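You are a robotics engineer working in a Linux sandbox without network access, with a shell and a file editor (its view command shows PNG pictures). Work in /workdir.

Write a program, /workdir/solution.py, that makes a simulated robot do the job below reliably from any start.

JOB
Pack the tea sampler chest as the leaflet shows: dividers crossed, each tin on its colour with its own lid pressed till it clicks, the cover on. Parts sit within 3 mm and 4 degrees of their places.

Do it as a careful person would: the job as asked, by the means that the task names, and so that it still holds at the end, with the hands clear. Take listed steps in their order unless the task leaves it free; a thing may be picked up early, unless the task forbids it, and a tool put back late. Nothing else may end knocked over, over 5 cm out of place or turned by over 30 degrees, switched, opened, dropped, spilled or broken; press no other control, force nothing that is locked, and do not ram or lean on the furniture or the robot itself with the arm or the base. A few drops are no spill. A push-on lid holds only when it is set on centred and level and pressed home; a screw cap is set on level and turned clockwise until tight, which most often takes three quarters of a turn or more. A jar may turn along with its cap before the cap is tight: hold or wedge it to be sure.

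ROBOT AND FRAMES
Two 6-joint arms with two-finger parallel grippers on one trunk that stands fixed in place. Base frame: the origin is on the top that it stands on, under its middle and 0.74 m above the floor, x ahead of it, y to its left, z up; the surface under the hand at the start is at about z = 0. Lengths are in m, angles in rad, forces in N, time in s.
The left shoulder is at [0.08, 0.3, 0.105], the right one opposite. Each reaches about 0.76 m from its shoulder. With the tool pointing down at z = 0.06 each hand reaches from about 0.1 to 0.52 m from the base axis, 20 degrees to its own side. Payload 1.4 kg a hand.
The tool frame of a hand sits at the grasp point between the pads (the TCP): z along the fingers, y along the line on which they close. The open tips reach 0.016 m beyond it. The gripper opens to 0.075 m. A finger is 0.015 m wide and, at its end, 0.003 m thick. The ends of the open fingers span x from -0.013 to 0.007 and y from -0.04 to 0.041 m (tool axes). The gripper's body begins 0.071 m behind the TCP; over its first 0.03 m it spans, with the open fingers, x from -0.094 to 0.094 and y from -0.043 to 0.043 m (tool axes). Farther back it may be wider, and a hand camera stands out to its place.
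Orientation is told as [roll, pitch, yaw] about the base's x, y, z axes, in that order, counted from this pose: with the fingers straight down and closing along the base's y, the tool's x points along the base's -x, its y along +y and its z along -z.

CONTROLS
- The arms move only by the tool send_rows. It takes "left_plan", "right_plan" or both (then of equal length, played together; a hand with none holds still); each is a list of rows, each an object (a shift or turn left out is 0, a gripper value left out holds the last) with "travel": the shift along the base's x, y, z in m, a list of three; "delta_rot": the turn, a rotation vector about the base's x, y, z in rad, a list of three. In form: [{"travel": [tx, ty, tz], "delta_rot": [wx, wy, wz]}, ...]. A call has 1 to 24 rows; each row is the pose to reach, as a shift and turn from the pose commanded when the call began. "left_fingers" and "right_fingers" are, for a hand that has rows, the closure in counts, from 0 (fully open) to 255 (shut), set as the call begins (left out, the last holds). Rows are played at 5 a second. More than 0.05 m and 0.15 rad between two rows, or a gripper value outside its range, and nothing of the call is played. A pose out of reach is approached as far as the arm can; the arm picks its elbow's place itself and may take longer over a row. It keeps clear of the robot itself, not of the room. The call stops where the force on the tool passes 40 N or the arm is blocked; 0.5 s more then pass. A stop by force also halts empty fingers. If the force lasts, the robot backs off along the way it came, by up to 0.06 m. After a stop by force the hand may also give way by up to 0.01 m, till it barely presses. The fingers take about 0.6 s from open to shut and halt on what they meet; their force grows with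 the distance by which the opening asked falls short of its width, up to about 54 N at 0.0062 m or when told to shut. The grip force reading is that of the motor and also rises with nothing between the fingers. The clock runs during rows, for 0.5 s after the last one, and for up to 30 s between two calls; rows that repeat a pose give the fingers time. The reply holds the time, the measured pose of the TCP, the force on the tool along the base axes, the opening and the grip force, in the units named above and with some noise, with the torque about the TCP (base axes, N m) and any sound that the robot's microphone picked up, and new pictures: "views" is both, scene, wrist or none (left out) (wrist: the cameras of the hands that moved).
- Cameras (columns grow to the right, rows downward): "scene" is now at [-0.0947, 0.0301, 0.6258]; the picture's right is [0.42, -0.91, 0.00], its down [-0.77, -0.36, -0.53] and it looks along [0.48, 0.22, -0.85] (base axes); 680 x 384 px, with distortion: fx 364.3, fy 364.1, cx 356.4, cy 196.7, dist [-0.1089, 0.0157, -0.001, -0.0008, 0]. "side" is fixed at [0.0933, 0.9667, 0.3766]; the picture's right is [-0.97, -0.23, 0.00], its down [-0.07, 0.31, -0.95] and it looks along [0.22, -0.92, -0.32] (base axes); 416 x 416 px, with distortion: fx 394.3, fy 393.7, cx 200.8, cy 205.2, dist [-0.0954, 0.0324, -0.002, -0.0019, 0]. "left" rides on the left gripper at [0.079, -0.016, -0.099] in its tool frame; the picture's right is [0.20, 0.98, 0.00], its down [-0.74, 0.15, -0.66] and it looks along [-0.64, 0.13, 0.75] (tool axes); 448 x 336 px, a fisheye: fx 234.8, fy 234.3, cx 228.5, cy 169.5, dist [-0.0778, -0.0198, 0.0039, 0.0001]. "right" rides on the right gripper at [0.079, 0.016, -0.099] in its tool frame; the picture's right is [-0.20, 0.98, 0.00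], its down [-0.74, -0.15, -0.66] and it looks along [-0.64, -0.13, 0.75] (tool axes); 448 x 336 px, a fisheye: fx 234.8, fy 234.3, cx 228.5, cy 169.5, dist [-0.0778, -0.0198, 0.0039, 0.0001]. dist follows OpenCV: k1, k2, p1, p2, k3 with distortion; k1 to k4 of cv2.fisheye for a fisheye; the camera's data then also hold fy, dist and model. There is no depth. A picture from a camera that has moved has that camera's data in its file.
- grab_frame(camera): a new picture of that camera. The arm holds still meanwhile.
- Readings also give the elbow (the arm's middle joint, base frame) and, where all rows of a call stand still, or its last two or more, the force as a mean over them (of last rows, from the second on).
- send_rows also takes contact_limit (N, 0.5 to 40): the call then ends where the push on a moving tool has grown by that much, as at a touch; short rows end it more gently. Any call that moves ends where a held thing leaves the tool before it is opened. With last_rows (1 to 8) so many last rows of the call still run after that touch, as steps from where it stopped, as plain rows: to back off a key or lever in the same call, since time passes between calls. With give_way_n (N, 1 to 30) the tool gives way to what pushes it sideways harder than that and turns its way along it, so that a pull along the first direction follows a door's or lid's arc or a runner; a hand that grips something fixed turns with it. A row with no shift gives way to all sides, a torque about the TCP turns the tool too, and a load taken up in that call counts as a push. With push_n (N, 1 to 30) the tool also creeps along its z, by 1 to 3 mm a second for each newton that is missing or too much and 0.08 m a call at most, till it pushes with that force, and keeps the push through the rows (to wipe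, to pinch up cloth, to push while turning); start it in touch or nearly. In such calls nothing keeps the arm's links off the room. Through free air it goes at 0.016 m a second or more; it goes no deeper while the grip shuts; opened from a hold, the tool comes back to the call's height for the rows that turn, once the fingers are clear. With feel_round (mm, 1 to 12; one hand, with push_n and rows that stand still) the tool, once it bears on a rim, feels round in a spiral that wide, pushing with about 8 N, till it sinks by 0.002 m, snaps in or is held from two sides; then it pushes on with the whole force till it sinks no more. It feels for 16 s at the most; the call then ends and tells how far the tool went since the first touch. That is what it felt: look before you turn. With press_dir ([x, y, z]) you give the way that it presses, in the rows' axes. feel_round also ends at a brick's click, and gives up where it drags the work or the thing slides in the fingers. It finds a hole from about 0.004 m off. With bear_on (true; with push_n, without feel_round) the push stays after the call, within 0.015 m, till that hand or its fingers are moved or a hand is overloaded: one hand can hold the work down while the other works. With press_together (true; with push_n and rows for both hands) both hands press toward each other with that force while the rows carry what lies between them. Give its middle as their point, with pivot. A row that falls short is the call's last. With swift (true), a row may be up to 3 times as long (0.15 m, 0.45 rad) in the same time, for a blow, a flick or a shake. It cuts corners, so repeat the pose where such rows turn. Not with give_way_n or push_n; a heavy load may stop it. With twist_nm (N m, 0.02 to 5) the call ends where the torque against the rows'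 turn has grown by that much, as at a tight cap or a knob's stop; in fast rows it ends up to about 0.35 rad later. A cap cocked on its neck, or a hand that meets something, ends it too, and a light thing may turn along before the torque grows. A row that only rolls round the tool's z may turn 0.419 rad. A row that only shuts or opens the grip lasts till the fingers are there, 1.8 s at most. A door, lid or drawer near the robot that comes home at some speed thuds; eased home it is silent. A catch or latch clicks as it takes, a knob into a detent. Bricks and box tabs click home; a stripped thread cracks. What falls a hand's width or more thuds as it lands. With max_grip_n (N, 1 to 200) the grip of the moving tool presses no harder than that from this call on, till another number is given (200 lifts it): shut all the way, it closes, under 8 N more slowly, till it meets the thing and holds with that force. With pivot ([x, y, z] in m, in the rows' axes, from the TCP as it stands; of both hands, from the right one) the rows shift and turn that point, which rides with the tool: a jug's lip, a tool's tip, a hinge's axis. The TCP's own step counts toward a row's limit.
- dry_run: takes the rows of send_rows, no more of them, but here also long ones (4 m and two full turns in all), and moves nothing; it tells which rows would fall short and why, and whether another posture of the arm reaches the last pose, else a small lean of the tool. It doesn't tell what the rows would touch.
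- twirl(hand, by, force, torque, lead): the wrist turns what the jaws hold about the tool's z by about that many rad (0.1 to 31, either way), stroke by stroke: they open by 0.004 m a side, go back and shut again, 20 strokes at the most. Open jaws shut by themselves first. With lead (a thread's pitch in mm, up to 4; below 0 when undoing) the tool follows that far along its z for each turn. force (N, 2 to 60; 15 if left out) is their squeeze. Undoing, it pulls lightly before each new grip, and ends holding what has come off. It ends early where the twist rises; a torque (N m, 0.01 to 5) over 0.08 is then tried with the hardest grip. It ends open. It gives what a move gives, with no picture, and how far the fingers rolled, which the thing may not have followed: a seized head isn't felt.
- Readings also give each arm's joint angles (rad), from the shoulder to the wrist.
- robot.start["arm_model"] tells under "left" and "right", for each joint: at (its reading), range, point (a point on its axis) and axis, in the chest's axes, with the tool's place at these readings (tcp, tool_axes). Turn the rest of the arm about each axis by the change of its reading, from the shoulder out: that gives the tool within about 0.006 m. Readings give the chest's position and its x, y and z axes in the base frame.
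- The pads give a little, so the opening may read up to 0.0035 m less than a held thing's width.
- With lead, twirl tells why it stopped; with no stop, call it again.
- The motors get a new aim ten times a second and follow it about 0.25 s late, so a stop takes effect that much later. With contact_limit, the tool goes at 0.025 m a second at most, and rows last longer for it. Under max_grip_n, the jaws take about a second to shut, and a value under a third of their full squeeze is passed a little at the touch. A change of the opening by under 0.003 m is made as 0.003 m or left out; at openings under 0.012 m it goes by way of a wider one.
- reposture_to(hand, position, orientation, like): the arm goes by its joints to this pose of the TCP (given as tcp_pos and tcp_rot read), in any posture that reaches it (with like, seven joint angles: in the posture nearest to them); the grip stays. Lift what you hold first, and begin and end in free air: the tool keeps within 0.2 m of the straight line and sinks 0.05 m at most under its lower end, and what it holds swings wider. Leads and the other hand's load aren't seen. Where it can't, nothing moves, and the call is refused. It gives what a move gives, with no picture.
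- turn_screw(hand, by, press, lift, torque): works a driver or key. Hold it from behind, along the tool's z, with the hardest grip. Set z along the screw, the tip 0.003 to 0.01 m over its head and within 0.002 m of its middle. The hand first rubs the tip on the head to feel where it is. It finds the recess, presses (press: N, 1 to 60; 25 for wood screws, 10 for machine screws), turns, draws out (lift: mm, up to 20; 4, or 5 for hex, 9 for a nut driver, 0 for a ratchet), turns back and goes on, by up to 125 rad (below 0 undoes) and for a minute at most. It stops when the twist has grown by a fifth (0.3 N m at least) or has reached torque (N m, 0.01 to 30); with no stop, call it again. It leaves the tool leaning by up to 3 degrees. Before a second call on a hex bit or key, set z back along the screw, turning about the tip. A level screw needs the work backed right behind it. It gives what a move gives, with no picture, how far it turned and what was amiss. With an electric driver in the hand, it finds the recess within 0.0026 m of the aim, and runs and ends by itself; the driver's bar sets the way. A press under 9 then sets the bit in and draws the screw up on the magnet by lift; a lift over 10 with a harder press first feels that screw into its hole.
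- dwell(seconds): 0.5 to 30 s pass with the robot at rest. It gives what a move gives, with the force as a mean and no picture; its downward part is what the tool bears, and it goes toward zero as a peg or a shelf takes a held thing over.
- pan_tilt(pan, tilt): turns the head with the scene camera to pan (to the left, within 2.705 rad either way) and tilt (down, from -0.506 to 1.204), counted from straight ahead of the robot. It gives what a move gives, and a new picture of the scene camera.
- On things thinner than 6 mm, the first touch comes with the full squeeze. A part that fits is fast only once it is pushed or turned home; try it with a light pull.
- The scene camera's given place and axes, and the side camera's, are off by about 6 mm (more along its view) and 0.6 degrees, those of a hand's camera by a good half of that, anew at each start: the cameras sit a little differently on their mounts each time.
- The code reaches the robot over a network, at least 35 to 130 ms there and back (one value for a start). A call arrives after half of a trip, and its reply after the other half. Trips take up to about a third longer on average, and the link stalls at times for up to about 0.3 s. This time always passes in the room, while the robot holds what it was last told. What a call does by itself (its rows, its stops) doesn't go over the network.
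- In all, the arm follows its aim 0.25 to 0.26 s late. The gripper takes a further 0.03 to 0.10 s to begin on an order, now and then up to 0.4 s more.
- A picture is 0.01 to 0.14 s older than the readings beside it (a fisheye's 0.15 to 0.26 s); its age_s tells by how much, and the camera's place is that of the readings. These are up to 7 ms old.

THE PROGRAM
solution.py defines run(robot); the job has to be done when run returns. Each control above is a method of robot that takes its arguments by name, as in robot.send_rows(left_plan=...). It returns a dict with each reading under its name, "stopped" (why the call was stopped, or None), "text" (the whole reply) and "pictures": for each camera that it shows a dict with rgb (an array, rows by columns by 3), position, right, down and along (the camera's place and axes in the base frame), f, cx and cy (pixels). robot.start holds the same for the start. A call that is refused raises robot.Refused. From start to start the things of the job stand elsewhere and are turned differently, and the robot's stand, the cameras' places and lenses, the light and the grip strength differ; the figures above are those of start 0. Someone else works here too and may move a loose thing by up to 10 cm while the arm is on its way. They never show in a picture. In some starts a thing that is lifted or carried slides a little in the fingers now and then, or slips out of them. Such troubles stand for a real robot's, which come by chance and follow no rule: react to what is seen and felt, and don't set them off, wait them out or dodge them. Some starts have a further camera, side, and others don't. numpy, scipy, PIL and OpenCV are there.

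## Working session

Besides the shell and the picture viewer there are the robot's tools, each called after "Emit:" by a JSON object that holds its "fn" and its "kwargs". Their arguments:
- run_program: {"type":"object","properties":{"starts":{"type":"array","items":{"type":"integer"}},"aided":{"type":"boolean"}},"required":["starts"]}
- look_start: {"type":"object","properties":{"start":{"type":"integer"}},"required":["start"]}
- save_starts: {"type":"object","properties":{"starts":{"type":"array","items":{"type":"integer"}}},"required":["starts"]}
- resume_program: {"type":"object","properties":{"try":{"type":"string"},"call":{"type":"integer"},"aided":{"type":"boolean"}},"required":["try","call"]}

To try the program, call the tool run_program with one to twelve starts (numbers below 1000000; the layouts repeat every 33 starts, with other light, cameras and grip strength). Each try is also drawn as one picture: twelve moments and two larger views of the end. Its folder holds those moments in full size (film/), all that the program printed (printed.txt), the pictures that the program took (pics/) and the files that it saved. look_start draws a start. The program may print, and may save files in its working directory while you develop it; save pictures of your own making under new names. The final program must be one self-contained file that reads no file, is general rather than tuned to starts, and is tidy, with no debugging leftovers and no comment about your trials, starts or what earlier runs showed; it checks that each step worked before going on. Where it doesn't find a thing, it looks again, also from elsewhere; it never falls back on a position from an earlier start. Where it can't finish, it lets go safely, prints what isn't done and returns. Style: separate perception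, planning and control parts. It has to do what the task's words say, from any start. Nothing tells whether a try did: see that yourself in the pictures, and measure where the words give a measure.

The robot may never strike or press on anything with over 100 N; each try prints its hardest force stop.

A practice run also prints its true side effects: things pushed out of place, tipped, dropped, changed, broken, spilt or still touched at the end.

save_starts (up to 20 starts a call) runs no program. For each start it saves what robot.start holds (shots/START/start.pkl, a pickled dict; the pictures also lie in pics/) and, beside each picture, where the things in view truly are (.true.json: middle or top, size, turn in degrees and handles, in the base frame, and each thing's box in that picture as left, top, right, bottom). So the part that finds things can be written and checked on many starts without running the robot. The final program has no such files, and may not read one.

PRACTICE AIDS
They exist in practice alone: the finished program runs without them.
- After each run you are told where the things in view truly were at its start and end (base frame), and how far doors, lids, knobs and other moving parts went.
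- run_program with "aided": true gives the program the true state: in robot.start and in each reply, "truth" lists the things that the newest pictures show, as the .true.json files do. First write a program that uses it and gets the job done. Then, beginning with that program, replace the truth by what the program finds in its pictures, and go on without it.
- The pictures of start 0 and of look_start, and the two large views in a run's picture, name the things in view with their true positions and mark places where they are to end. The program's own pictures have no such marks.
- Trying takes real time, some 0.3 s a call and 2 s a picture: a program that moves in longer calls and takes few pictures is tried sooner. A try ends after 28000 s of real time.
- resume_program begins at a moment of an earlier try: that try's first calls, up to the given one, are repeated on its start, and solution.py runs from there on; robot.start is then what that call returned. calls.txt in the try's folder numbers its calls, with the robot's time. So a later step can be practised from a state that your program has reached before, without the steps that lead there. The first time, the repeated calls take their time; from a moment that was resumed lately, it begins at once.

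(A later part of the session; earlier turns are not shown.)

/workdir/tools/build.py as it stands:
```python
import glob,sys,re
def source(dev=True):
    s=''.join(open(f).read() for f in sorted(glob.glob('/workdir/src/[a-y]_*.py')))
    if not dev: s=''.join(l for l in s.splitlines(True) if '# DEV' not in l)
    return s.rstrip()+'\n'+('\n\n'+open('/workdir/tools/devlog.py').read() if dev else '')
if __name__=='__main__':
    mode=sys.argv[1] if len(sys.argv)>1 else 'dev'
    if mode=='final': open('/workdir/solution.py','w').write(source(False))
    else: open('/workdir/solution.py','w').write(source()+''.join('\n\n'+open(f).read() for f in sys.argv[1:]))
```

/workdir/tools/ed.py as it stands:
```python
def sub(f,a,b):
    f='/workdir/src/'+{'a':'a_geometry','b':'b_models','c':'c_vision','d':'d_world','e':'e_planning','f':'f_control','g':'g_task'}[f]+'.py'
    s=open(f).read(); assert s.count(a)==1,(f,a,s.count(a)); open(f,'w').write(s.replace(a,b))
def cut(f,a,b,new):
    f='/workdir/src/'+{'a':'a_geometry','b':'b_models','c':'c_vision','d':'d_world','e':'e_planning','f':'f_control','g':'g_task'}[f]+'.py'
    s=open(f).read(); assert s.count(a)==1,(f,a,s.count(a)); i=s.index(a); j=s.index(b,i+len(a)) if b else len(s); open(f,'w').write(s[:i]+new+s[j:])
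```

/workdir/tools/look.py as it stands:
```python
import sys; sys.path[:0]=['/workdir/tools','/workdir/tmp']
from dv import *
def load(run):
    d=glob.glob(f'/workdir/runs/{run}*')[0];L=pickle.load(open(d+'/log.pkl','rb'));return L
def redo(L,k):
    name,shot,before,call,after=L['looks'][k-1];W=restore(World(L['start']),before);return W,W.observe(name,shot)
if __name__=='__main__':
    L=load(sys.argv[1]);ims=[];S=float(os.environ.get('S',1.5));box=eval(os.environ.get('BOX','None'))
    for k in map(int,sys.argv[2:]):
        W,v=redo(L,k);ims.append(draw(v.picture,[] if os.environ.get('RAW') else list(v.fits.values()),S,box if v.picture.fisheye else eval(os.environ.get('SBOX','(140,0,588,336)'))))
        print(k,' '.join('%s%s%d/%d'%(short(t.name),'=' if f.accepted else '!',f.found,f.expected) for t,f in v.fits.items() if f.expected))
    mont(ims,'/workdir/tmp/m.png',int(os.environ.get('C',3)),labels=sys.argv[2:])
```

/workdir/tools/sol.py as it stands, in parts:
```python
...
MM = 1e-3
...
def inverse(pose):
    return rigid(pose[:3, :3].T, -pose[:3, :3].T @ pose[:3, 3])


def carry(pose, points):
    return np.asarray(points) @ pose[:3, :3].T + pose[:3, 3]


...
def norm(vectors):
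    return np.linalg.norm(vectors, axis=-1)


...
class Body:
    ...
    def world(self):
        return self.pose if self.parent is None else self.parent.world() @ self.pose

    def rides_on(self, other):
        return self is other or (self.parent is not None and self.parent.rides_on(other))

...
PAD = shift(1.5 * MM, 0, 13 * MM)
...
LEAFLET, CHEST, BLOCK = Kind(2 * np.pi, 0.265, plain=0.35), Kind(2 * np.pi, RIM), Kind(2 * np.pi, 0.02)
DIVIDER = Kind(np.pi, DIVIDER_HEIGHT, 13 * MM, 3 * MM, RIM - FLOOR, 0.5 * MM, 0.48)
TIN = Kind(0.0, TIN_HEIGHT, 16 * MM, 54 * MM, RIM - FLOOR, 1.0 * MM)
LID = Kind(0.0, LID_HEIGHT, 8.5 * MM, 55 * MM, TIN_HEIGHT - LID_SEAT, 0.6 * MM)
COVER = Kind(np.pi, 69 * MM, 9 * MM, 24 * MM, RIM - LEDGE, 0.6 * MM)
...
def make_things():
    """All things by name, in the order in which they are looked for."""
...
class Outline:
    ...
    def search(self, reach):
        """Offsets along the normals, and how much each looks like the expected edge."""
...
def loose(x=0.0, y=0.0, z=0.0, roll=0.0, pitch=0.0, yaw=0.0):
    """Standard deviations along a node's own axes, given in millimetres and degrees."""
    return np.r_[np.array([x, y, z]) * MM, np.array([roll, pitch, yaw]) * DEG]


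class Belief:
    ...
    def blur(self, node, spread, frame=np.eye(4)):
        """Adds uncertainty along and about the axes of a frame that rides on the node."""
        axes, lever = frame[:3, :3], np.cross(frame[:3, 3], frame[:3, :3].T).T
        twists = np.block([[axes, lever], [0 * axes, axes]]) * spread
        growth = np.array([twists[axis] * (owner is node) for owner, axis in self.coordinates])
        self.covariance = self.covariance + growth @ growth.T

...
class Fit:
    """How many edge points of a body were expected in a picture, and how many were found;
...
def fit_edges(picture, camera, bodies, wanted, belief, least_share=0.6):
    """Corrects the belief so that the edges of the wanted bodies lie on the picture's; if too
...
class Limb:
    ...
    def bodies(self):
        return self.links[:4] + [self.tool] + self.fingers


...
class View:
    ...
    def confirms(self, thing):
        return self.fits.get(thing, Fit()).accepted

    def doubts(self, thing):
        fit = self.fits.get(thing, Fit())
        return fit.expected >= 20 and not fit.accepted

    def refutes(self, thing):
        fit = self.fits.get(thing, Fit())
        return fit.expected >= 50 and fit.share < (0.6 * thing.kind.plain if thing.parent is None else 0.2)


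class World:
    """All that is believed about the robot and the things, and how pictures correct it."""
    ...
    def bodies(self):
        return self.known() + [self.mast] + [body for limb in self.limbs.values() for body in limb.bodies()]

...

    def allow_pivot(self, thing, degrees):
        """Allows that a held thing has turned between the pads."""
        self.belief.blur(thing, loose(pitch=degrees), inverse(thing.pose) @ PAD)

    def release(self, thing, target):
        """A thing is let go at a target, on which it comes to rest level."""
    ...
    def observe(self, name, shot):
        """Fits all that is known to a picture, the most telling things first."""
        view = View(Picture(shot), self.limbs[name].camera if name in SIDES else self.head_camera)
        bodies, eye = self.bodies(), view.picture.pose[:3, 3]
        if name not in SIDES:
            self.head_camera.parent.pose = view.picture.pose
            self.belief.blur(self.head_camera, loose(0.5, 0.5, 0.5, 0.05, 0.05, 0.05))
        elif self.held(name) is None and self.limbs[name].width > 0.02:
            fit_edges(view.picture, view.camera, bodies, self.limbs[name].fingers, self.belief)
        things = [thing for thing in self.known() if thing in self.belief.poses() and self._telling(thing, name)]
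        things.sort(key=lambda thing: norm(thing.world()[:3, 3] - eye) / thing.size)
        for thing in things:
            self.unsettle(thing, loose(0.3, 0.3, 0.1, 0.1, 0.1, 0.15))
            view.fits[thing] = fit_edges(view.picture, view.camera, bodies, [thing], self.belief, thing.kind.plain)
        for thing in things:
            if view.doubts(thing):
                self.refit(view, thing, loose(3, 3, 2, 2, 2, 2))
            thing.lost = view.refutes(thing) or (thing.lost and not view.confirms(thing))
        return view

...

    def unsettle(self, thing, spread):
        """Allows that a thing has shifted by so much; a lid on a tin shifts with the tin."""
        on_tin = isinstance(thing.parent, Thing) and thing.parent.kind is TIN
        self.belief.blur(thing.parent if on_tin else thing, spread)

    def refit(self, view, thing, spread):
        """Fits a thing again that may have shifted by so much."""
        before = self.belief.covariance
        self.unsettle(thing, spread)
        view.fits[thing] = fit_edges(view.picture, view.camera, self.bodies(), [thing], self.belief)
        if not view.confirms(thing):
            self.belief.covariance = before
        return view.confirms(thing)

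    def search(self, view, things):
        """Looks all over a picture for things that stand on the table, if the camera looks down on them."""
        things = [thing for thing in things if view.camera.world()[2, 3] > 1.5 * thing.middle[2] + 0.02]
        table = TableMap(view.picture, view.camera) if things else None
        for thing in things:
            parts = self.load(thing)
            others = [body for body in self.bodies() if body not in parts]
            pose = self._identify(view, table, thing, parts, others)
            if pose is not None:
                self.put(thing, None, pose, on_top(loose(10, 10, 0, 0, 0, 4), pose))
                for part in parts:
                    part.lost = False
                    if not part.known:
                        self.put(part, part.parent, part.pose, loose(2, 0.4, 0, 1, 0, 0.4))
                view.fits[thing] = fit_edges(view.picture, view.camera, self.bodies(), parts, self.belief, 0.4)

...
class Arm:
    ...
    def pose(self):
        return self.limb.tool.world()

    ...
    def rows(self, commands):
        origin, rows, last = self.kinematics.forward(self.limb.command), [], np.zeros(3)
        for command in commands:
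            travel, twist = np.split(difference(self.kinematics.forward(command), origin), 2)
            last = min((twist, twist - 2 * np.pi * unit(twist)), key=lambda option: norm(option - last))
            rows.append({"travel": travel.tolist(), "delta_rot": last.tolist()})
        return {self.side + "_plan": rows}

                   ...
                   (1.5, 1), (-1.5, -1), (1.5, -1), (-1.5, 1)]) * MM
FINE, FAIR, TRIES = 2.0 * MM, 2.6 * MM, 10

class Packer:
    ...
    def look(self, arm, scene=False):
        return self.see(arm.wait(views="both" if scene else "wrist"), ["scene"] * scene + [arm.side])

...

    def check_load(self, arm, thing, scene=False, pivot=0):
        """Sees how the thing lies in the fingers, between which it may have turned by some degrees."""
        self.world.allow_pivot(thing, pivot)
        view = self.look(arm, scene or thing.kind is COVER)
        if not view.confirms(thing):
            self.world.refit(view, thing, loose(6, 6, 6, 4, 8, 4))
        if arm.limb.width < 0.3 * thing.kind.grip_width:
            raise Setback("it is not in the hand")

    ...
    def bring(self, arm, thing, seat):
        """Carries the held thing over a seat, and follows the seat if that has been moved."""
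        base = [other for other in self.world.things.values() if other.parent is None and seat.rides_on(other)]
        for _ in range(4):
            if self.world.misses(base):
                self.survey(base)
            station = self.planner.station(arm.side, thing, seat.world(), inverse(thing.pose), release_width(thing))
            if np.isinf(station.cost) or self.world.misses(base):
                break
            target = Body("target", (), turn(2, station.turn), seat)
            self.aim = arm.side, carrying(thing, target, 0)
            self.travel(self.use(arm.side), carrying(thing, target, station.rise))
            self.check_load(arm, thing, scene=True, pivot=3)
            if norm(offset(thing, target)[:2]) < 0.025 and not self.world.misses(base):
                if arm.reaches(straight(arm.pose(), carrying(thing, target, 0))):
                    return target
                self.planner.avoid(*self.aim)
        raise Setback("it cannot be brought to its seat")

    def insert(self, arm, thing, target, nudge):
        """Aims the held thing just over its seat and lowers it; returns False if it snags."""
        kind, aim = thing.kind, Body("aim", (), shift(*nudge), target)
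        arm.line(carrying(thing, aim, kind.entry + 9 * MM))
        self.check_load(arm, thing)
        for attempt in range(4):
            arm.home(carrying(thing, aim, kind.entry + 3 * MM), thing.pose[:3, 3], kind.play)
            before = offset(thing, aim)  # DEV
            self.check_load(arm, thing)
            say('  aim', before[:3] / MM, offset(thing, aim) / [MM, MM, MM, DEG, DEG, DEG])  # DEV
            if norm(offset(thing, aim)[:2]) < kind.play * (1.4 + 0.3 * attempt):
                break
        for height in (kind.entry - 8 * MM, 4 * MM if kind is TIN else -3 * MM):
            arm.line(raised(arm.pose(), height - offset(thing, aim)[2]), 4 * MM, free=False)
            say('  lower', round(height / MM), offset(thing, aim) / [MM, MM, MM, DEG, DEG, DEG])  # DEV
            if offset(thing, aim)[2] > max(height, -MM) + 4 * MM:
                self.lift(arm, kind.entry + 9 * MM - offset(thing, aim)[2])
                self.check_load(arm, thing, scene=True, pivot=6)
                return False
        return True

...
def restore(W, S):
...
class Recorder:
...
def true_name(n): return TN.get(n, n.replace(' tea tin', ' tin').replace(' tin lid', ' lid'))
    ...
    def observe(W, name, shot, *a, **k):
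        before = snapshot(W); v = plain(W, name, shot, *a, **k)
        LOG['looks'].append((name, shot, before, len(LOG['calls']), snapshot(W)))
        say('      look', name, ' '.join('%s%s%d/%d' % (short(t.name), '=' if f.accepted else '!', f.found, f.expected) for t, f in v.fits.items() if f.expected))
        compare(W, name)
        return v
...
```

```bash
cd /workdir; cat > tmp/t4.py <<'EOF'
import sys,os; os.environ['OMP_NUM_THREADS']='1';os.environ['OPENBLAS_NUM_THREADS']='1';sys.path[:0]=['/workdir/tools']
from look import *
import multiprocessing as mp
cv2.setNumThreads(1)
plain=World.refit
def job(d):
    try: L=pickle.load(open(d+'/log.pkl','rb'))
    except Exception: return []
    T={};TT=[];NOW=[]
    for name,kw,r in L['calls']:
        tr=r.get('truth'); tr=tr if isinstance(tr,list) else (tr or {}).get('things',[])
        now={true_name(t['name']):t for t in tr};T={**T,**now};TT.append(T);NOW.append(now)
    W0=World(L['start']);rows=[]
    for k,(name,shot,before,call,after) in enumerate(L['looks'],1):
        if call==0: continue
        def refit(W,view,t,spread):
            def err(n):
                t = W.things[n]; mid = {DIVIDER: .0165, TIN: .029, LID: .0075, COVER: .0345, CHEST: .021, BLOCK: .01,LEAFLET:.133}[t.kind]
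                return (carry(t.world(), [0, 0, mid]) - TT[call-1][n]['centre']) / MM
            ok=t.name in NOW[call-1] and 'chest' in TT[call-1]
            if not ok: return plain(W,view,t,spread)
            f0=view.fits[t];e0=err(t.name)-err('chest');p0=t.pose;r=plain(W,view,t,spread);f1=view.fits[t];e1=err(t.name)-err('chest')
            held=any(t.rides_on(l.tool) for l in W.limbs.values())
            rows.append((d.split('/')[-1],k,name,t.name,'held' if held else 'free' if t.parent is None else 'seat',f0.found,f0.expected,f1.found,f1.expected,f1.accepted,e0,e1,norm(t.pose[:3,3]-p0[:3,3])/MM))
            return r
        World.refit=refit
        W=restore(W0,before);W.observe(name,shot)
    return rows
if __name__=='__main__':
    D=sorted(sum((glob.glob('/workdir/runs/'+g) for g in sys.argv[1:]),[]))
    with mp.Pool(2) as p: rows=sum(p.map(job,D,1),[])
    pickle.dump(rows,open('/workdir/tmp/refits.pkl','wb'));print(len(rows))
EOF
time python3 tmp/t4.py '035*' '039*' '037*' '036*'
cat > tmp/t5.py <<'EOF'
import pickle,numpy as np,collections
np.set_printoptions(precision=1,suppress=True)
R=pickle.load(open('/workdir/tmp/refits.pkl','rb'));n=np.linalg.norm
print(collections.Counter((r[4],r[2]=='scene',bool(r[9])) for r in R))
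for kind in('held','seat','free'):
  for r in sorted((r for r in R if r[4]==kind and r[9] and r[3]!='leaflet' and abs(n(r[10])-n(r[11]))>1.5),key=lambda r:r[7]/r[8]-r[5]/r[6]):
    print(*r[:5],'%d/%d %d/%d'%r[5:9],'gain %.2f'%(r[7]/r[8]-r[5]/r[6]),'%.1f -> %.1f'%(n(r[10]),n(r[11])))
EOF
python3 tmp/t5.py
```

```text
715
Counter({('seat', False, False): 264, ('free', False, False): 184, ('seat', True, False): 87, ('held', False, False): 45, ('seat', False, True): 41, ('free', False, True): 40, ('free', True, False): 22, ('held', False, True): 17, ('seat', True, True): 11, ('free', True, True): 4})
037_start152 348 right red tin held 20/38 23/38 gain 0.08 2.0 -> 0.5
035_start66 55 left green tin held 35/65 49/72 gain 0.14 1.1 -> 5.1
037_start152 47 left dark divider held 9/20 15/24 gain 0.18 5.9 -> 4.0
036_start20 78 left green tin held 32/66 45/65 gain 0.20 0.8 -> 2.9
037_start53 158 left green tin held 40/75 56/73 gain 0.23 3.9 -> 1.7
039_start185 204 left green tin held 9/21 17/25 gain 0.25 0.5 -> 2.3
037_start53 160 left green tin held 37/75 60/72 gain 0.34 4.9 -> 0.9
037_start53 159 left green lid held 7/49 45/67 gain 0.52 3.4 -> 6.8
037_start53 156 left green lid held 12/45 28/35 gain 0.54 2.2 -> 4.3
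039_start88 108 right green tin seat 50/88 54/89 gain 0.05 0.5 -> 2.1
037_start53 134 left green lid seat 18/33 20/33 gain 0.05 1.2 -> 2.8
035_start71 71 right yellow tin seat 18/33 22/36 gain 0.07 0.9 -> 2.5
036_start20 79 left red tin seat 13/24 17/26 gain 0.10 0.1 -> 1.7
037_start119 118 scene green tin seat 22/41 27/44 gain 0.10 0.3 -> 1.9
036_start20 68 left green tin seat 76/92 84/89 gain 0.11 8.5 -> 0.6
039_start83 80 scene yellow tin seat 23/41 28/40 gain 0.14 0.3 -> 2.4
037_start152 356 right blue lid seat 29/65 41/65 gain 0.18 2.4 -> 4.1
039_start81 10 right pale divider seat 26/59 33/52 gain 0.20 1.2 -> 3.4
039_start90 79 scene blue tin seat 13/23 20/26 gain 0.21 0.4 -> 3.3
037_start152 352 right blue lid seat 27/65 41/65 gain 0.21 1.4 -> 3.9
039_start79 58 right yellow tin seat 13/29 20/30 gain 0.22 0.6 -> 3.5
039_start81 190 right pale divider seat 30/75 52/77 gain 0.26 0.8 -> 3.7
035_start76 76 scene yellow tin seat 15/27 22/27 gain 0.27 0.5 -> 3.0
039_start81 138 right pale divider seat 34/75 59/77 gain 0.31 0.9 -> 3.9
035_start72 97 scene yellow lid seat 12/25 21/27 gain 0.32 1.1 -> 3.4
037_start86 18 left pale divider seat 14/38 27/39 gain 0.33 4.2 -> 8.2
039_start81 151 right pale divider seat 31/74 58/76 gain 0.34 0.8 -> 3.9
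039_start185 26 left pale divider seat 17/38 31/39 gain 0.34 1.1 -> 4.3
039_start81 125 right pale divider seat 30/75 58/76 gain 0.35 0.7 -> 3.9
039_start81 177 right pale divider seat 30/75 59/77 gain 0.36 0.8 -> 4.0
037_start152 276 right cover free 135/236 158/235 gain 0.10 2.4 -> 5.2
039_start90 22 left cover free 101/186 122/186 gain 0.11 1.0 -> 3.2
035_start68 28 scene blue tin free 18/32 19/28 gain 0.11 0.9 -> 2.5
035_start70 20 right block free 44/77 44/63 gain 0.12 0.5 -> 2.6
036_start20 101 left cover free 84/170 106/171 gain 0.13 1.8 -> 3.8
035_start76 37 left green lid free 18/32 23/32 gain 0.16 1.2 -> 2.9
037_start152 329 right cover free 166/368 241/381 gain 0.18 1.6 -> 3.5
037_start152 210 right block free 25/44 34/44 gain 0.22 1.1 -> 3.1
039_start84 7 left block free 54/100 49/64 gain 0.22 1.9 -> 3.8
036_start20 173 left cover free 32/67 52/73 gain 0.23 1.6 -> 5.0
035_start71 80 scene yellow lid free 30/53 37/46 gain 0.24 0.5 -> 4.5
037_start86 8 left block free 37/81 59/84 gain 0.24 1.3 -> 6.7
039_start185 229 right block free 15/30 19/25 gain 0.26 0.6 -> 2.5
035_start73 14 scene block free 33/64 45/56 gain 0.28 7.0 -> 4.5
035_start73 9 left block free 31/102 67/101 gain 0.35 4.7 -> 8.0
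037_start53 4 left block free 17/58 35/53 gain 0.36 1.2 -> 3.4
039_start90 40 left block free 25/51 49/56 gain 0.37 0.2 -> 3.7
037_start152 164 scene block free 14/70 81/94 gain 0.66 8.0 -> 1.7
039_start185 56 left cover free 20/200 143/182 gain 0.69 2.1 -> 5.4
real	9m27.866s
user	18m26.769s
sys	0m1.253s
```

```bash
cd /workdir; cat > tmp/t6.py <<'EOF'
import sys; sys.path[:0]=['/workdir/tools']
from look import *
import re
np.set_printoptions(precision=1,suppress=True,linewidth=200)
names=list(make_things())
# true motion of held things within the hand, between consecutive wrist looks
for d in sorted(sum((glob.glob('/workdir/runs/'+g) for g in sys.argv[1:]),[])):
    try: L=pickle.load(open(d+'/log.pkl','rb'))
    except Exception: continue
    T={};TT=[]
    for name,kw,r in L['calls']:
        tr=r.get('truth'); tr=tr if isinstance(tr,list) else (tr or {}).get('things',[])
        T={**T,**{true_name(t['name']):t for t in tr}};TT.append(T)
    if not T: continue
    W=World(L['start']);seq=[];cur=None
    def flush():
        if len(seq)>1:
            A=np.array([s[1] for s in seq])
            if np.ptp(A,axis=0).max()>3.5: print(d.split('/')[-1],cur,' '.join('%d T%s E%s'%(k,a,e) for k,a,e in seq[:6]))
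    for k,(name,shot,before,call,after) in enumerate(L['looks'],1):
        if name=='scene': continue
        held=[n for n in names if before['nodes'][n][1]==name+'tool']
        n=held[0] if held else None
        if n!=cur: flush();seq=[];cur=n
        if n is None: continue
        restore(W,after)
        def mid(n):
            t = W.things[n]; return carry(t.world(), [0, 0, {DIVIDER: .0165, TIN: .029, LID: .0075, COVER: .0345, CHEST: .021}[t.kind]])
        true=np.array(TT[call-1][n]['centre'])+mid('chest')-TT[call-1]['chest']['centre']
        F=inverse(W.limbs[name].tool.world()@PAD)
        seq.append((k,carry(F,true)/MM,carry(F,mid(n))/MM))
EOF
time python3 tmp/t6.py '03[0-9]*' | grep -v 'start81\|start86\|start152\|start119\|start185\|start53\|start20'
```

```text
035_start67 dark divider 7 T[26.6 -4.3 -3.4] E[26.9 -0.2 -4.2] 9 T[26.7 -0.8 -4.8] E[26.9 -0.2 -4.3] 10 T[27.1 -1.3 -4. ] E[26.9 -0.2 -4.3] 11 T[26.8 -0.7 -4.1] E[26.9 -0.2 -4.2]
035_start67 pale divider 17 T[-26.4  -4.6  10. ] E[-26.5   0.1   9.5] 19 T[-25.6   0.2   9.6] E[-26.6   0.1   9.4] 20 T[-25.6   0.7   9.5] E[-26.6   0.1   9.4] 21 T[-25.6   0.    9.6] E[-26.7   0.1   9.3]
035_start69 green lid 98 T[ 3.4 -2.9 -1.6] E[-0.4 -0.1 -1.6] 100 T[-0.7  0.6 -1.2] E[-0.2  0.  -1.8] 101 T[-0.6  1.  -1.4] E[-0.2  0.  -1.9] 102 T[-0.5  0.3 -1.2] E[-0.1  0.  -2. ]
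035_start73 dark divider 7 T[-24.5   3.3   5.2] E[-29.3   0.1   5.4] 9 T[-28.7   0.4   4.3] E[-29.2   0.1   5.5] 10 T[-27.8   0.7   5.2] E[-29.2   0.2   5.5] 11 T[-27.7   0.4   4.9] E[-29.1   0.2   5.4] 12 T[-28.7  -0.1   5.2] E[-29.1   0.2   5.5]
035_start73 pale divider 18 T[-24.3   3.1  10. ] E[-27.6  -0.2  10. ] 20 T[-27.   -0.4   8.8] E[-27.8  -0.    9.5] 21 T[-27.2  -0.4   9.7] E[-27.7   0.    9.6] 22 T[-26.9  -0.4   9.2] E[-27.7  -0.    9.6] 23 T[-26.7  -0.3   8.8] E[-27.8  -0.    9.6]
035_start73 red tin 29 T[11.6  7.8  9.6] E[ 9.5  0.4 10.3] 31 T[11.  -0.4  7.9] E[9.9 0.1 9.8] 32 T[11.5 -0.4  8. ] E[10.1  0.   9.5] 33 T[11.8 -0.7  8. ] E[10.2 -0.   9.4] 34 T[11.  -0.3  8.1] E[10.1  0.1  9.5] 35 T[11.6 -0.4  7.5] E[10.1  0.3  9.6]
035_start73 yellow tin 41 T[-0.  -3.6 12.4] E[ 0.6 -0.1 11.2] 43 T[ 1.4  0.3 12.3] E[ 1.3 -0.1 11. ] 44 T[ 2.1  0.5 11.7] E[ 1.5 -0.  11. ] 45 T[ 2.1  0.5 11.7] E[ 1.5 -0.  10.9] 46 T[ 2.4  0.6 11.3] E[ 1.8 -0.1 11. ] 47 T[ 2.   0.8 11.2] E[ 1.9 -0.  11.1]
039_start82 dark divider 12 T[-23.9   0.1  19.7] E[-22.8  -0.7  19. ] 14 T[-22.7   0.1  18.4] E[-22.8  -0.7  19.1] 15 T[-22.1  -0.   18. ] E[-22.4  -0.5  19.2] 16 T[-23.2   0.3  18.1] E[-22.3  -0.6  19.2] 17 T[-22.8  -0.4  17.8] E[-22.3  -0.5  19.3] 19 T[-26.2  -1.   14.6] E[-24.   -0.4  17.7]
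039_start89 dark divider 7 T[-27.6   3.1   8.1] E[-28.3   0.1   8.3] 9 T[-27.9  -0.6   7.7] E[-28.2   0.2   8.5] 10 T[-28.2  -0.4   7.5] E[-28.2   0.2   8.5] 11 T[-27.6  -0.1   6.9] E[-28.2   0.3   8.5]
039_start89 pale divider 17 T[-26.9   3.    8.9] E[-27.6  -0.    8.8] 19 T[-27.1   0.2   8.2] E[-27.8   0.1   8.7] 20 T[-27.   -0.2   8.9] E[-27.8   0.    8.8] 21 T[-27.7  -0.7   8. ] E[-27.8   0.    8.7]
real	0m18.854s
user	0m16.206s
sys	0m2.024s
```

```bash
cd /workdir; cp -r src tmp/src_ctx10_start; cat tools/ed.py; cat > tmp/edit1.py <<'EOF'
import sys; sys.path.insert(0,'/workdir/tools')
from ed import *
sub('d','''    def doubts(self, thing):
        fit = self.fits.get(thing, Fit())
        return fit.expected >= 20 and not fit.accepted

    def refutes(self, thing):
        fit = self.fits.get(thing, Fit())
        return fit.expected >= 50 and fit.share < (0.6 * thing.kind.plain if thing.parent is None else 0.2)
''','''    def doubts(self, thing):
        fit = self.fits.get(thing, Fit())
        return fit.expected >= 50 and not fit.accepted

    def refutes(self, thing):
        return self.doubts(thing) and self.fits[thing].share < (0.6 * thing.kind.plain if thing.parent is None else 0.2)
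''')
sub('d','''    def allow_pivot(self, thing, degrees):
        """Allows that a held thing has turned between the pads."""
        self.belief.blur(thing, loose(pitch=degrees), inverse(thing.pose) @ PAD)

''','')
sub('d','''                self.refit(view, thing, loose(3, 3, 2, 2, 2, 2))
''','''                self._refit(view, thing)
''')
cut('d','''    def unsettle(self, thing, spread):''','''    def search(self, view, things):''','''    def unsettle(self, thing, spread):
        """Allows that a thing has shifted by so much. A lid on a tin shifts with the tin, and a held thing
        only along the pads, in whose axes the spread then counts."""
        if isinstance(thing.parent, Thing) and thing.parent.kind is TIN:
            self.unsettle(thing.parent, spread)
        elif any(thing.parent is limb.tool for limb in self.limbs.values()):
            spins = thing.kind is not DIVIDER
            self.belief.blur(thing, spread * [1, 0, 1, spins, 1, spins], inverse(thing.pose) @ PAD)
        else:
            self.belief.blur(thing, spread)

    def _refit(self, view, thing):
        """Fits a thing again as if it had been pushed; that counts only if it fits much better so."""
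        before, least = self.belief.covariance, np.clip(view.fits[thing].share + 0.25, 0.6, 0.8)
        self.unsettle(thing, loose(3, 3, 2, 2, 2, 2))
        view.fits[thing] = fit_edges(view.picture, view.camera, self.bodies(), [thing], self.belief, least)
        if not view.confirms(thing):
            self.belief.covariance = before

''')
sub('g','''    def check_load(self, arm, thing, scene=False, pivot=0):
        """Sees how the thing lies in the fingers, between which it may have turned by some degrees."""
        self.world.allow_pivot(thing, pivot)
        view = self.look(arm, scene or thing.kind is COVER)
        if not view.confirms(thing):
            self.world.refit(view, thing, loose(6, 6, 6, 4, 8, 4))
''','''    def check_load(self, arm, thing, scene=False, slide=0.0, pivot=0.0):
        """Sees how the thing lies between the pads, where it may have slid and turned by some millimetres and degrees."""
        self.world.unsettle(thing, loose(slide, 0, slide, 0, pivot))
        self.look(arm, scene or thing.kind is COVER)
''')
sub('g','self.check_load(arm, thing, scene=True, pivot=6)','self.check_load(arm, thing, scene=True, slide=1.5, pivot=6)')
sub('g','self.check_load(arm, thing, scene=True, pivot=3)','self.check_load(arm, thing, scene=True, slide=0.5, pivot=3)')
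sub('g','FINE, FAIR, TRIES = 2.0 * MM, 2.6 * MM, 10','FINE, FAIR, TRIES = 2.0 * MM, 3.0 * MM, 10')
EOF
python3 tmp/edit1.py; grep -n "refit\|allow_pivot\|doubts" src/*.py tools/*.py | cut -c1-150; python3 tools/build.py
```

```text
def sub(f,a,b):
    f='/workdir/src/'+{'a':'a_geometry','b':'b_models','c':'c_vision','d':'d_world','e':'e_planning','f':'f_control','g':'g_task'}[f]+'.py'
    s=open(f).read(); assert s.count(a)==1,(f,a,s.count(a)); open(f,'w').write(s.replace(a,b))
def cut(f,a,b,new):
    f='/workdir/src/'+{'a':'a_geometry','b':'b_models','c':'c_vision','d':'d_world','e':'e_planning','f':'f_control','g':'g_task'}[f]+'.py'
    s=open(f).read(); assert s.count(a)==1,(f,a,s.count(a)); i=s.index(a); j=s.index(b,i+len(a)) if b else len(s); open(f,'w').write(s[:i]+new+s[j:])
src/d_world.py:45:        doubts = 0.25 * np.abs(slack - self.slack) + min(0.004, 0.012 * norm(angles - self.read))
src/d_world.py:47:        for zero, link, axis, angle, doubt in zip(self.zeros, self.links, Kinematics.AXES, angles + slack, doubts):
src/d_world.py:77:    def doubts(self, thing):
src/d_world.py:82:        return self.doubts(thing) and self.fits[thing].share < (0.6 * thing.kind.plain if thing.parent is None else 0.2)
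src/d_world.py:171:            if view.doubts(thing):
src/d_world.py:172:                self._refit(view, thing)
src/d_world.py:197:    def _refit(self, view, thing):
tools/sol.py:919:        doubts = 0.25 * np.abs(slack - self.slack) + min(0.004, 0.012 * norm(angles - self.read))
tools/sol.py:921:        for zero, link, axis, angle, doubt in zip(self.zeros, self.links, Kinematics.AXES, angles + slack, doubts):
tools/sol.py:951:    def doubts(self, thing):
tools/sol.py:1006:    def allow_pivot(self, thing, degrees):
tools/sol.py:1050:            if view.doubts(thing):
tools/sol.py:1051:                self.refit(view, thing, loose(3, 3, 2, 2, 2, 2))
tools/sol.py:1070:    def refit(self, view, thing, spread):
tools/sol.py:1710:        self.world.allow_pivot(thing, pivot)
tools/sol.py:1713:            self.world.refit(view, thing, loose(6, 6, 6, 4, 8, 4))
```

```bash
cd /workdir; grep -v ' home \| look \|truth' runs/039_start88/notes.txt | grep -n -B22 -A28 'SETBACK' | cut -c1-170; grep -v ' home \| look \|truth\|push' runs/039_start185/notes.txt | grep -B6 -A6 'SETBACK' | cut -c1-170
```

```text
44-[192/64]   down [ 0.2 -0.3  0.7  0.1  0.2  0.5]
45-[196/65]   left [ 0.2  0.2  0.   0.   0.  -0. ] False
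46-[196/65] blue tin left 20 3.2 seat [-0.  0. 42.] 0 0
47-[204/69]   grip miss [-1.2 -0.1 -1.1 -0.3  0.1 -0.3]
48-[217/74]   aim [ 0.2  1.1 35.4] [ 0.4  1.2 35.6 -0.1  0.1 -0.2]
49-[218/74]   lower 26 [ 0.3  1.4 26.5  0.   0.2 -0.2]
50-[219/74]   lower 4 [ 0.1  1.5  3.7  0.1  0.2 -0.2]
51-[225/75]   set [ 0.7 -0.4 -0.1] [ 1.  -0.6 -0.3  0.   0.2 -0.4]
52-[228/76]   set [ 0.2 -0.4  1.5] [-0.5  0.6  0.1  0.   0.3 -0.3]
53-[228/76]   down [-0.5  0.6  0.1  0.   0.3 -0.3]
54-[232/77]   left [-1.1  1.5  0.   0.   0.  -0. ] False
55-[232/77] red lid left 10 1.1 seat [ 0.  -0.   6.5] 0 0
56-[242/81]   grip miss [-1.   0.3  0.5  0.1  0.1 -0. ]
57-[253/86]   aim [-0.3  0.1 15.2] [-0.6 -0.4 15.3 -0.4 -0.1 -0.1]
58-[254/86]   lower 2 [-0.4 -0.9  2.3 -0.2  0.3 -0.2]
59-[255/86]   lower -3 [-0.1 -1.5  0.7 -0.1  0.4 -0. ]
60-[255/86]   down [-0.1 -1.5  0.7 -0.1  0.4 -0. ]
61-[259/87]   left [ 0.  -0.   1.2 -0.1 -0.  -0. ] False
62-[266/88]       dry left hand would fall short: row 1 (row 1: the arm would meet the robot's body; short by 0.055 m and 0.227 rad; no clear posture reaches the last pos
63-[267/88]       dry left hand would fall short: row 1 (row 1: the arm would meet the robot's body; short by 0.042 m and 0.157 rad; no clear posture reaches the last pos
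64-[268/88]       dry left hand would fall short: row 1 (row 1: the arm would meet the robot's body; short by 0.028 m and 0.122 rad; no clear posture reaches the last pos
65-[272/89]   pressed False [-0.3 -1.4  0. ] [ 0.  -0.  48.9]
66:[272/89] SETBACK The red lid it did not click
67-[284/90]   push 8 [0.5, -0.8, 7.5] [ 1.8 -0.  16.3]
68-[285/90]   push 12 [0.8, -0.4, 12.4] [ 0.4 -0.4 15.2]
69-[286/90]   push 16 [0.3, 0.4, 18.6] [-0.5 -1.  13.5]
70-[287/90]       TEXT heard: snap
71-[290/91]   pressed True [-0.4 -2.5  0. ] [ 0.   0.  47.5]
72-[290/91] yellow lid left 10 1.1 seat [ 0.  -0.   6.5] 0 0
73-[302/95]   grip miss [-0.9  0.   0.8 -0.   0.1 -0.2]
74-[315/100]   aim [-0.5 -0.2 12.7] [ 0.2  0.1 12.4  0.   0.1  0.3]
75-[316/100]   lower 2 [-0.1  0.2  3.1  0.   0.1  0.3]
76-[317/100]   lower -3 [ 0.1  0.1  0.7 -0.  -0.   0.3]
77-[317/100]   down [ 0.1  0.1  0.7 -0.  -0.   0.3]
78-[321/101]   left [-0.  -0.   1.  -0.2  0.2 -0. ] False
79-[330/102]   push 8 [0.8, 0.1, 8.3] [-0.6 -0.3 16.1]
80-[331/102]   push 12 [0.2, -0.4, 13.8] [-0.4 -0.3 15.7]
81-[332/102]   push 16 [0.9, -1.2, 17.0] [-0.3 -0.1 15.4]
82-[333/102]   push 20 [1.3, 0.3, 20.7] [ 0.1  0.1 14.1]
83-[334/102]       TEXT heard: snap
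84-[337/103]   pressed True [-1.1  0.5  0. ] [ 0.  -0.  47.6]
85-[337/103] green lid right 20 2.2 seat [-0.   0.   6.5] 0 0
86-[347/107]   grip miss [-1.   0.7 -0.5  0.5  0.  -0.2]
87-[365/112]   aim [-0.2  0.5 11.5] [ 0.1  1.1 12.1  0.1 -0.1  0.5]
88-[368/113]   aim [-0.6 -0.1 12.8] [-0.6 -0.4 12.6 -0.   0.   0.1]
89-[369/113]   lower 2 [-0.6 -0.4  5.7  0.   0.   0.1]
90-[370/113]   lower -3 [-0.5 -0.1  0.9  0.1  0.   0.1]
91-[370/113]   down [-0.5 -0.1  0.9  0.1  0.   0.1]
92-[374/114]   left [-0.   0.   1.2 -0.1 -0.1  0. ] False
93-[382/115]   push 8 [-0.1, -0.4, 7.7] [ 0.1 -0.1 15.6]
94-[383/115]   push 12 [-0.4, 0.4, 11.4] [-0.2 -0.3 15. ]
[6/3]   survey ['leaflet', 'red tin']
[10/5]   survey ['leaflet']
[17/7]   survey ['leaflet']
[23/8]   survey []
[24/9] dark divider left 50 11.6 seat [28.  -0.  24.6] 1 0
[35/13] SETBACK The dark divider the fingers did not get round it
[43/14]   survey []
[43/14] dark divider left 50 16.3 seat [28.  -0.  24.6] 1 0
[52/18]   grip miss [ 0.4 -1.3  0.4 -0.2 -0.   0.4]
[55/19] SETBACK The dark divider it cannot be brought to its seat
[70/23]   aim [-0.3 -0.  35.6] [-0.  -0.2 36.   0.2 -0.1  0.2]
[71/23]   lower 26 [ 1.7 -0.7 30.6  0.1 -0.5  0.2]
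[88/27]   aim [-0.4  0.2 36.2] [-0.1  0.4 36.2 -0.2 -0.  -0.1]
[89/27]   lower 26 [ 1.4  0.  33.3 -0.3 -0.6 -0.1]
[97/31]   aim [ 0.4  0.4 36.7] [ 0.7  0.7 37.2  0.  -0.2 -0.1]
[104/32]   aim [-0.1  0.7 38. ] [ 0.   0.5 38.1  0.2 -0.2 -0.1]
--
[615/180]   aim [-0.1 -0.4 13.1] [-0.1 -0.1 13.  -0.5 -0.2  0.4]
[616/180]   lower 2 [-0.7  0.2  0.9 -0.3  0.1  0.5]
[617/180]   lower -3 [-0.1 -0.1  0.5 -0.4 -0.2  0.5]
[617/180]   down [-0.1 -0.1  0.5 -0.4 -0.2  0.5]
[621/181]   left [ 0.   0.   1.2 -0.   0.1 -0. ] False
[633/182]       TEXT heard: snap | stopped in row 2 (left hand): the arm was blocked (hand on something outside); the commanded pose is now the measured one
[633/182] SETBACK The green lid stopped in row 2 (left hand): the arm was blocked (hand on something outside); the commanded pose is now the measured one
[635/182] blue lid left 30 1.7 seat [0.  0.  6.5] 0 0
[640/184]       resync [ 11.  -40.5 -10.2   3.3  -1.4  -9.9]
[643/186]   grip miss [-0.2 -0.6 -0.2 -0.4 -0.3 -0.2]
[659/191]   aim [ 0.1  0.6 13.2] [-0.4  0.6 12.5 -0.   0.1 -0.1]
[660/191]   lower 2 [-0.1  0.4  3.4 -0.   0.1 -0.1]
[661/191]   lower -3 [ 0.3  0.   0.4 -0.1 -0.  -0.2]
```

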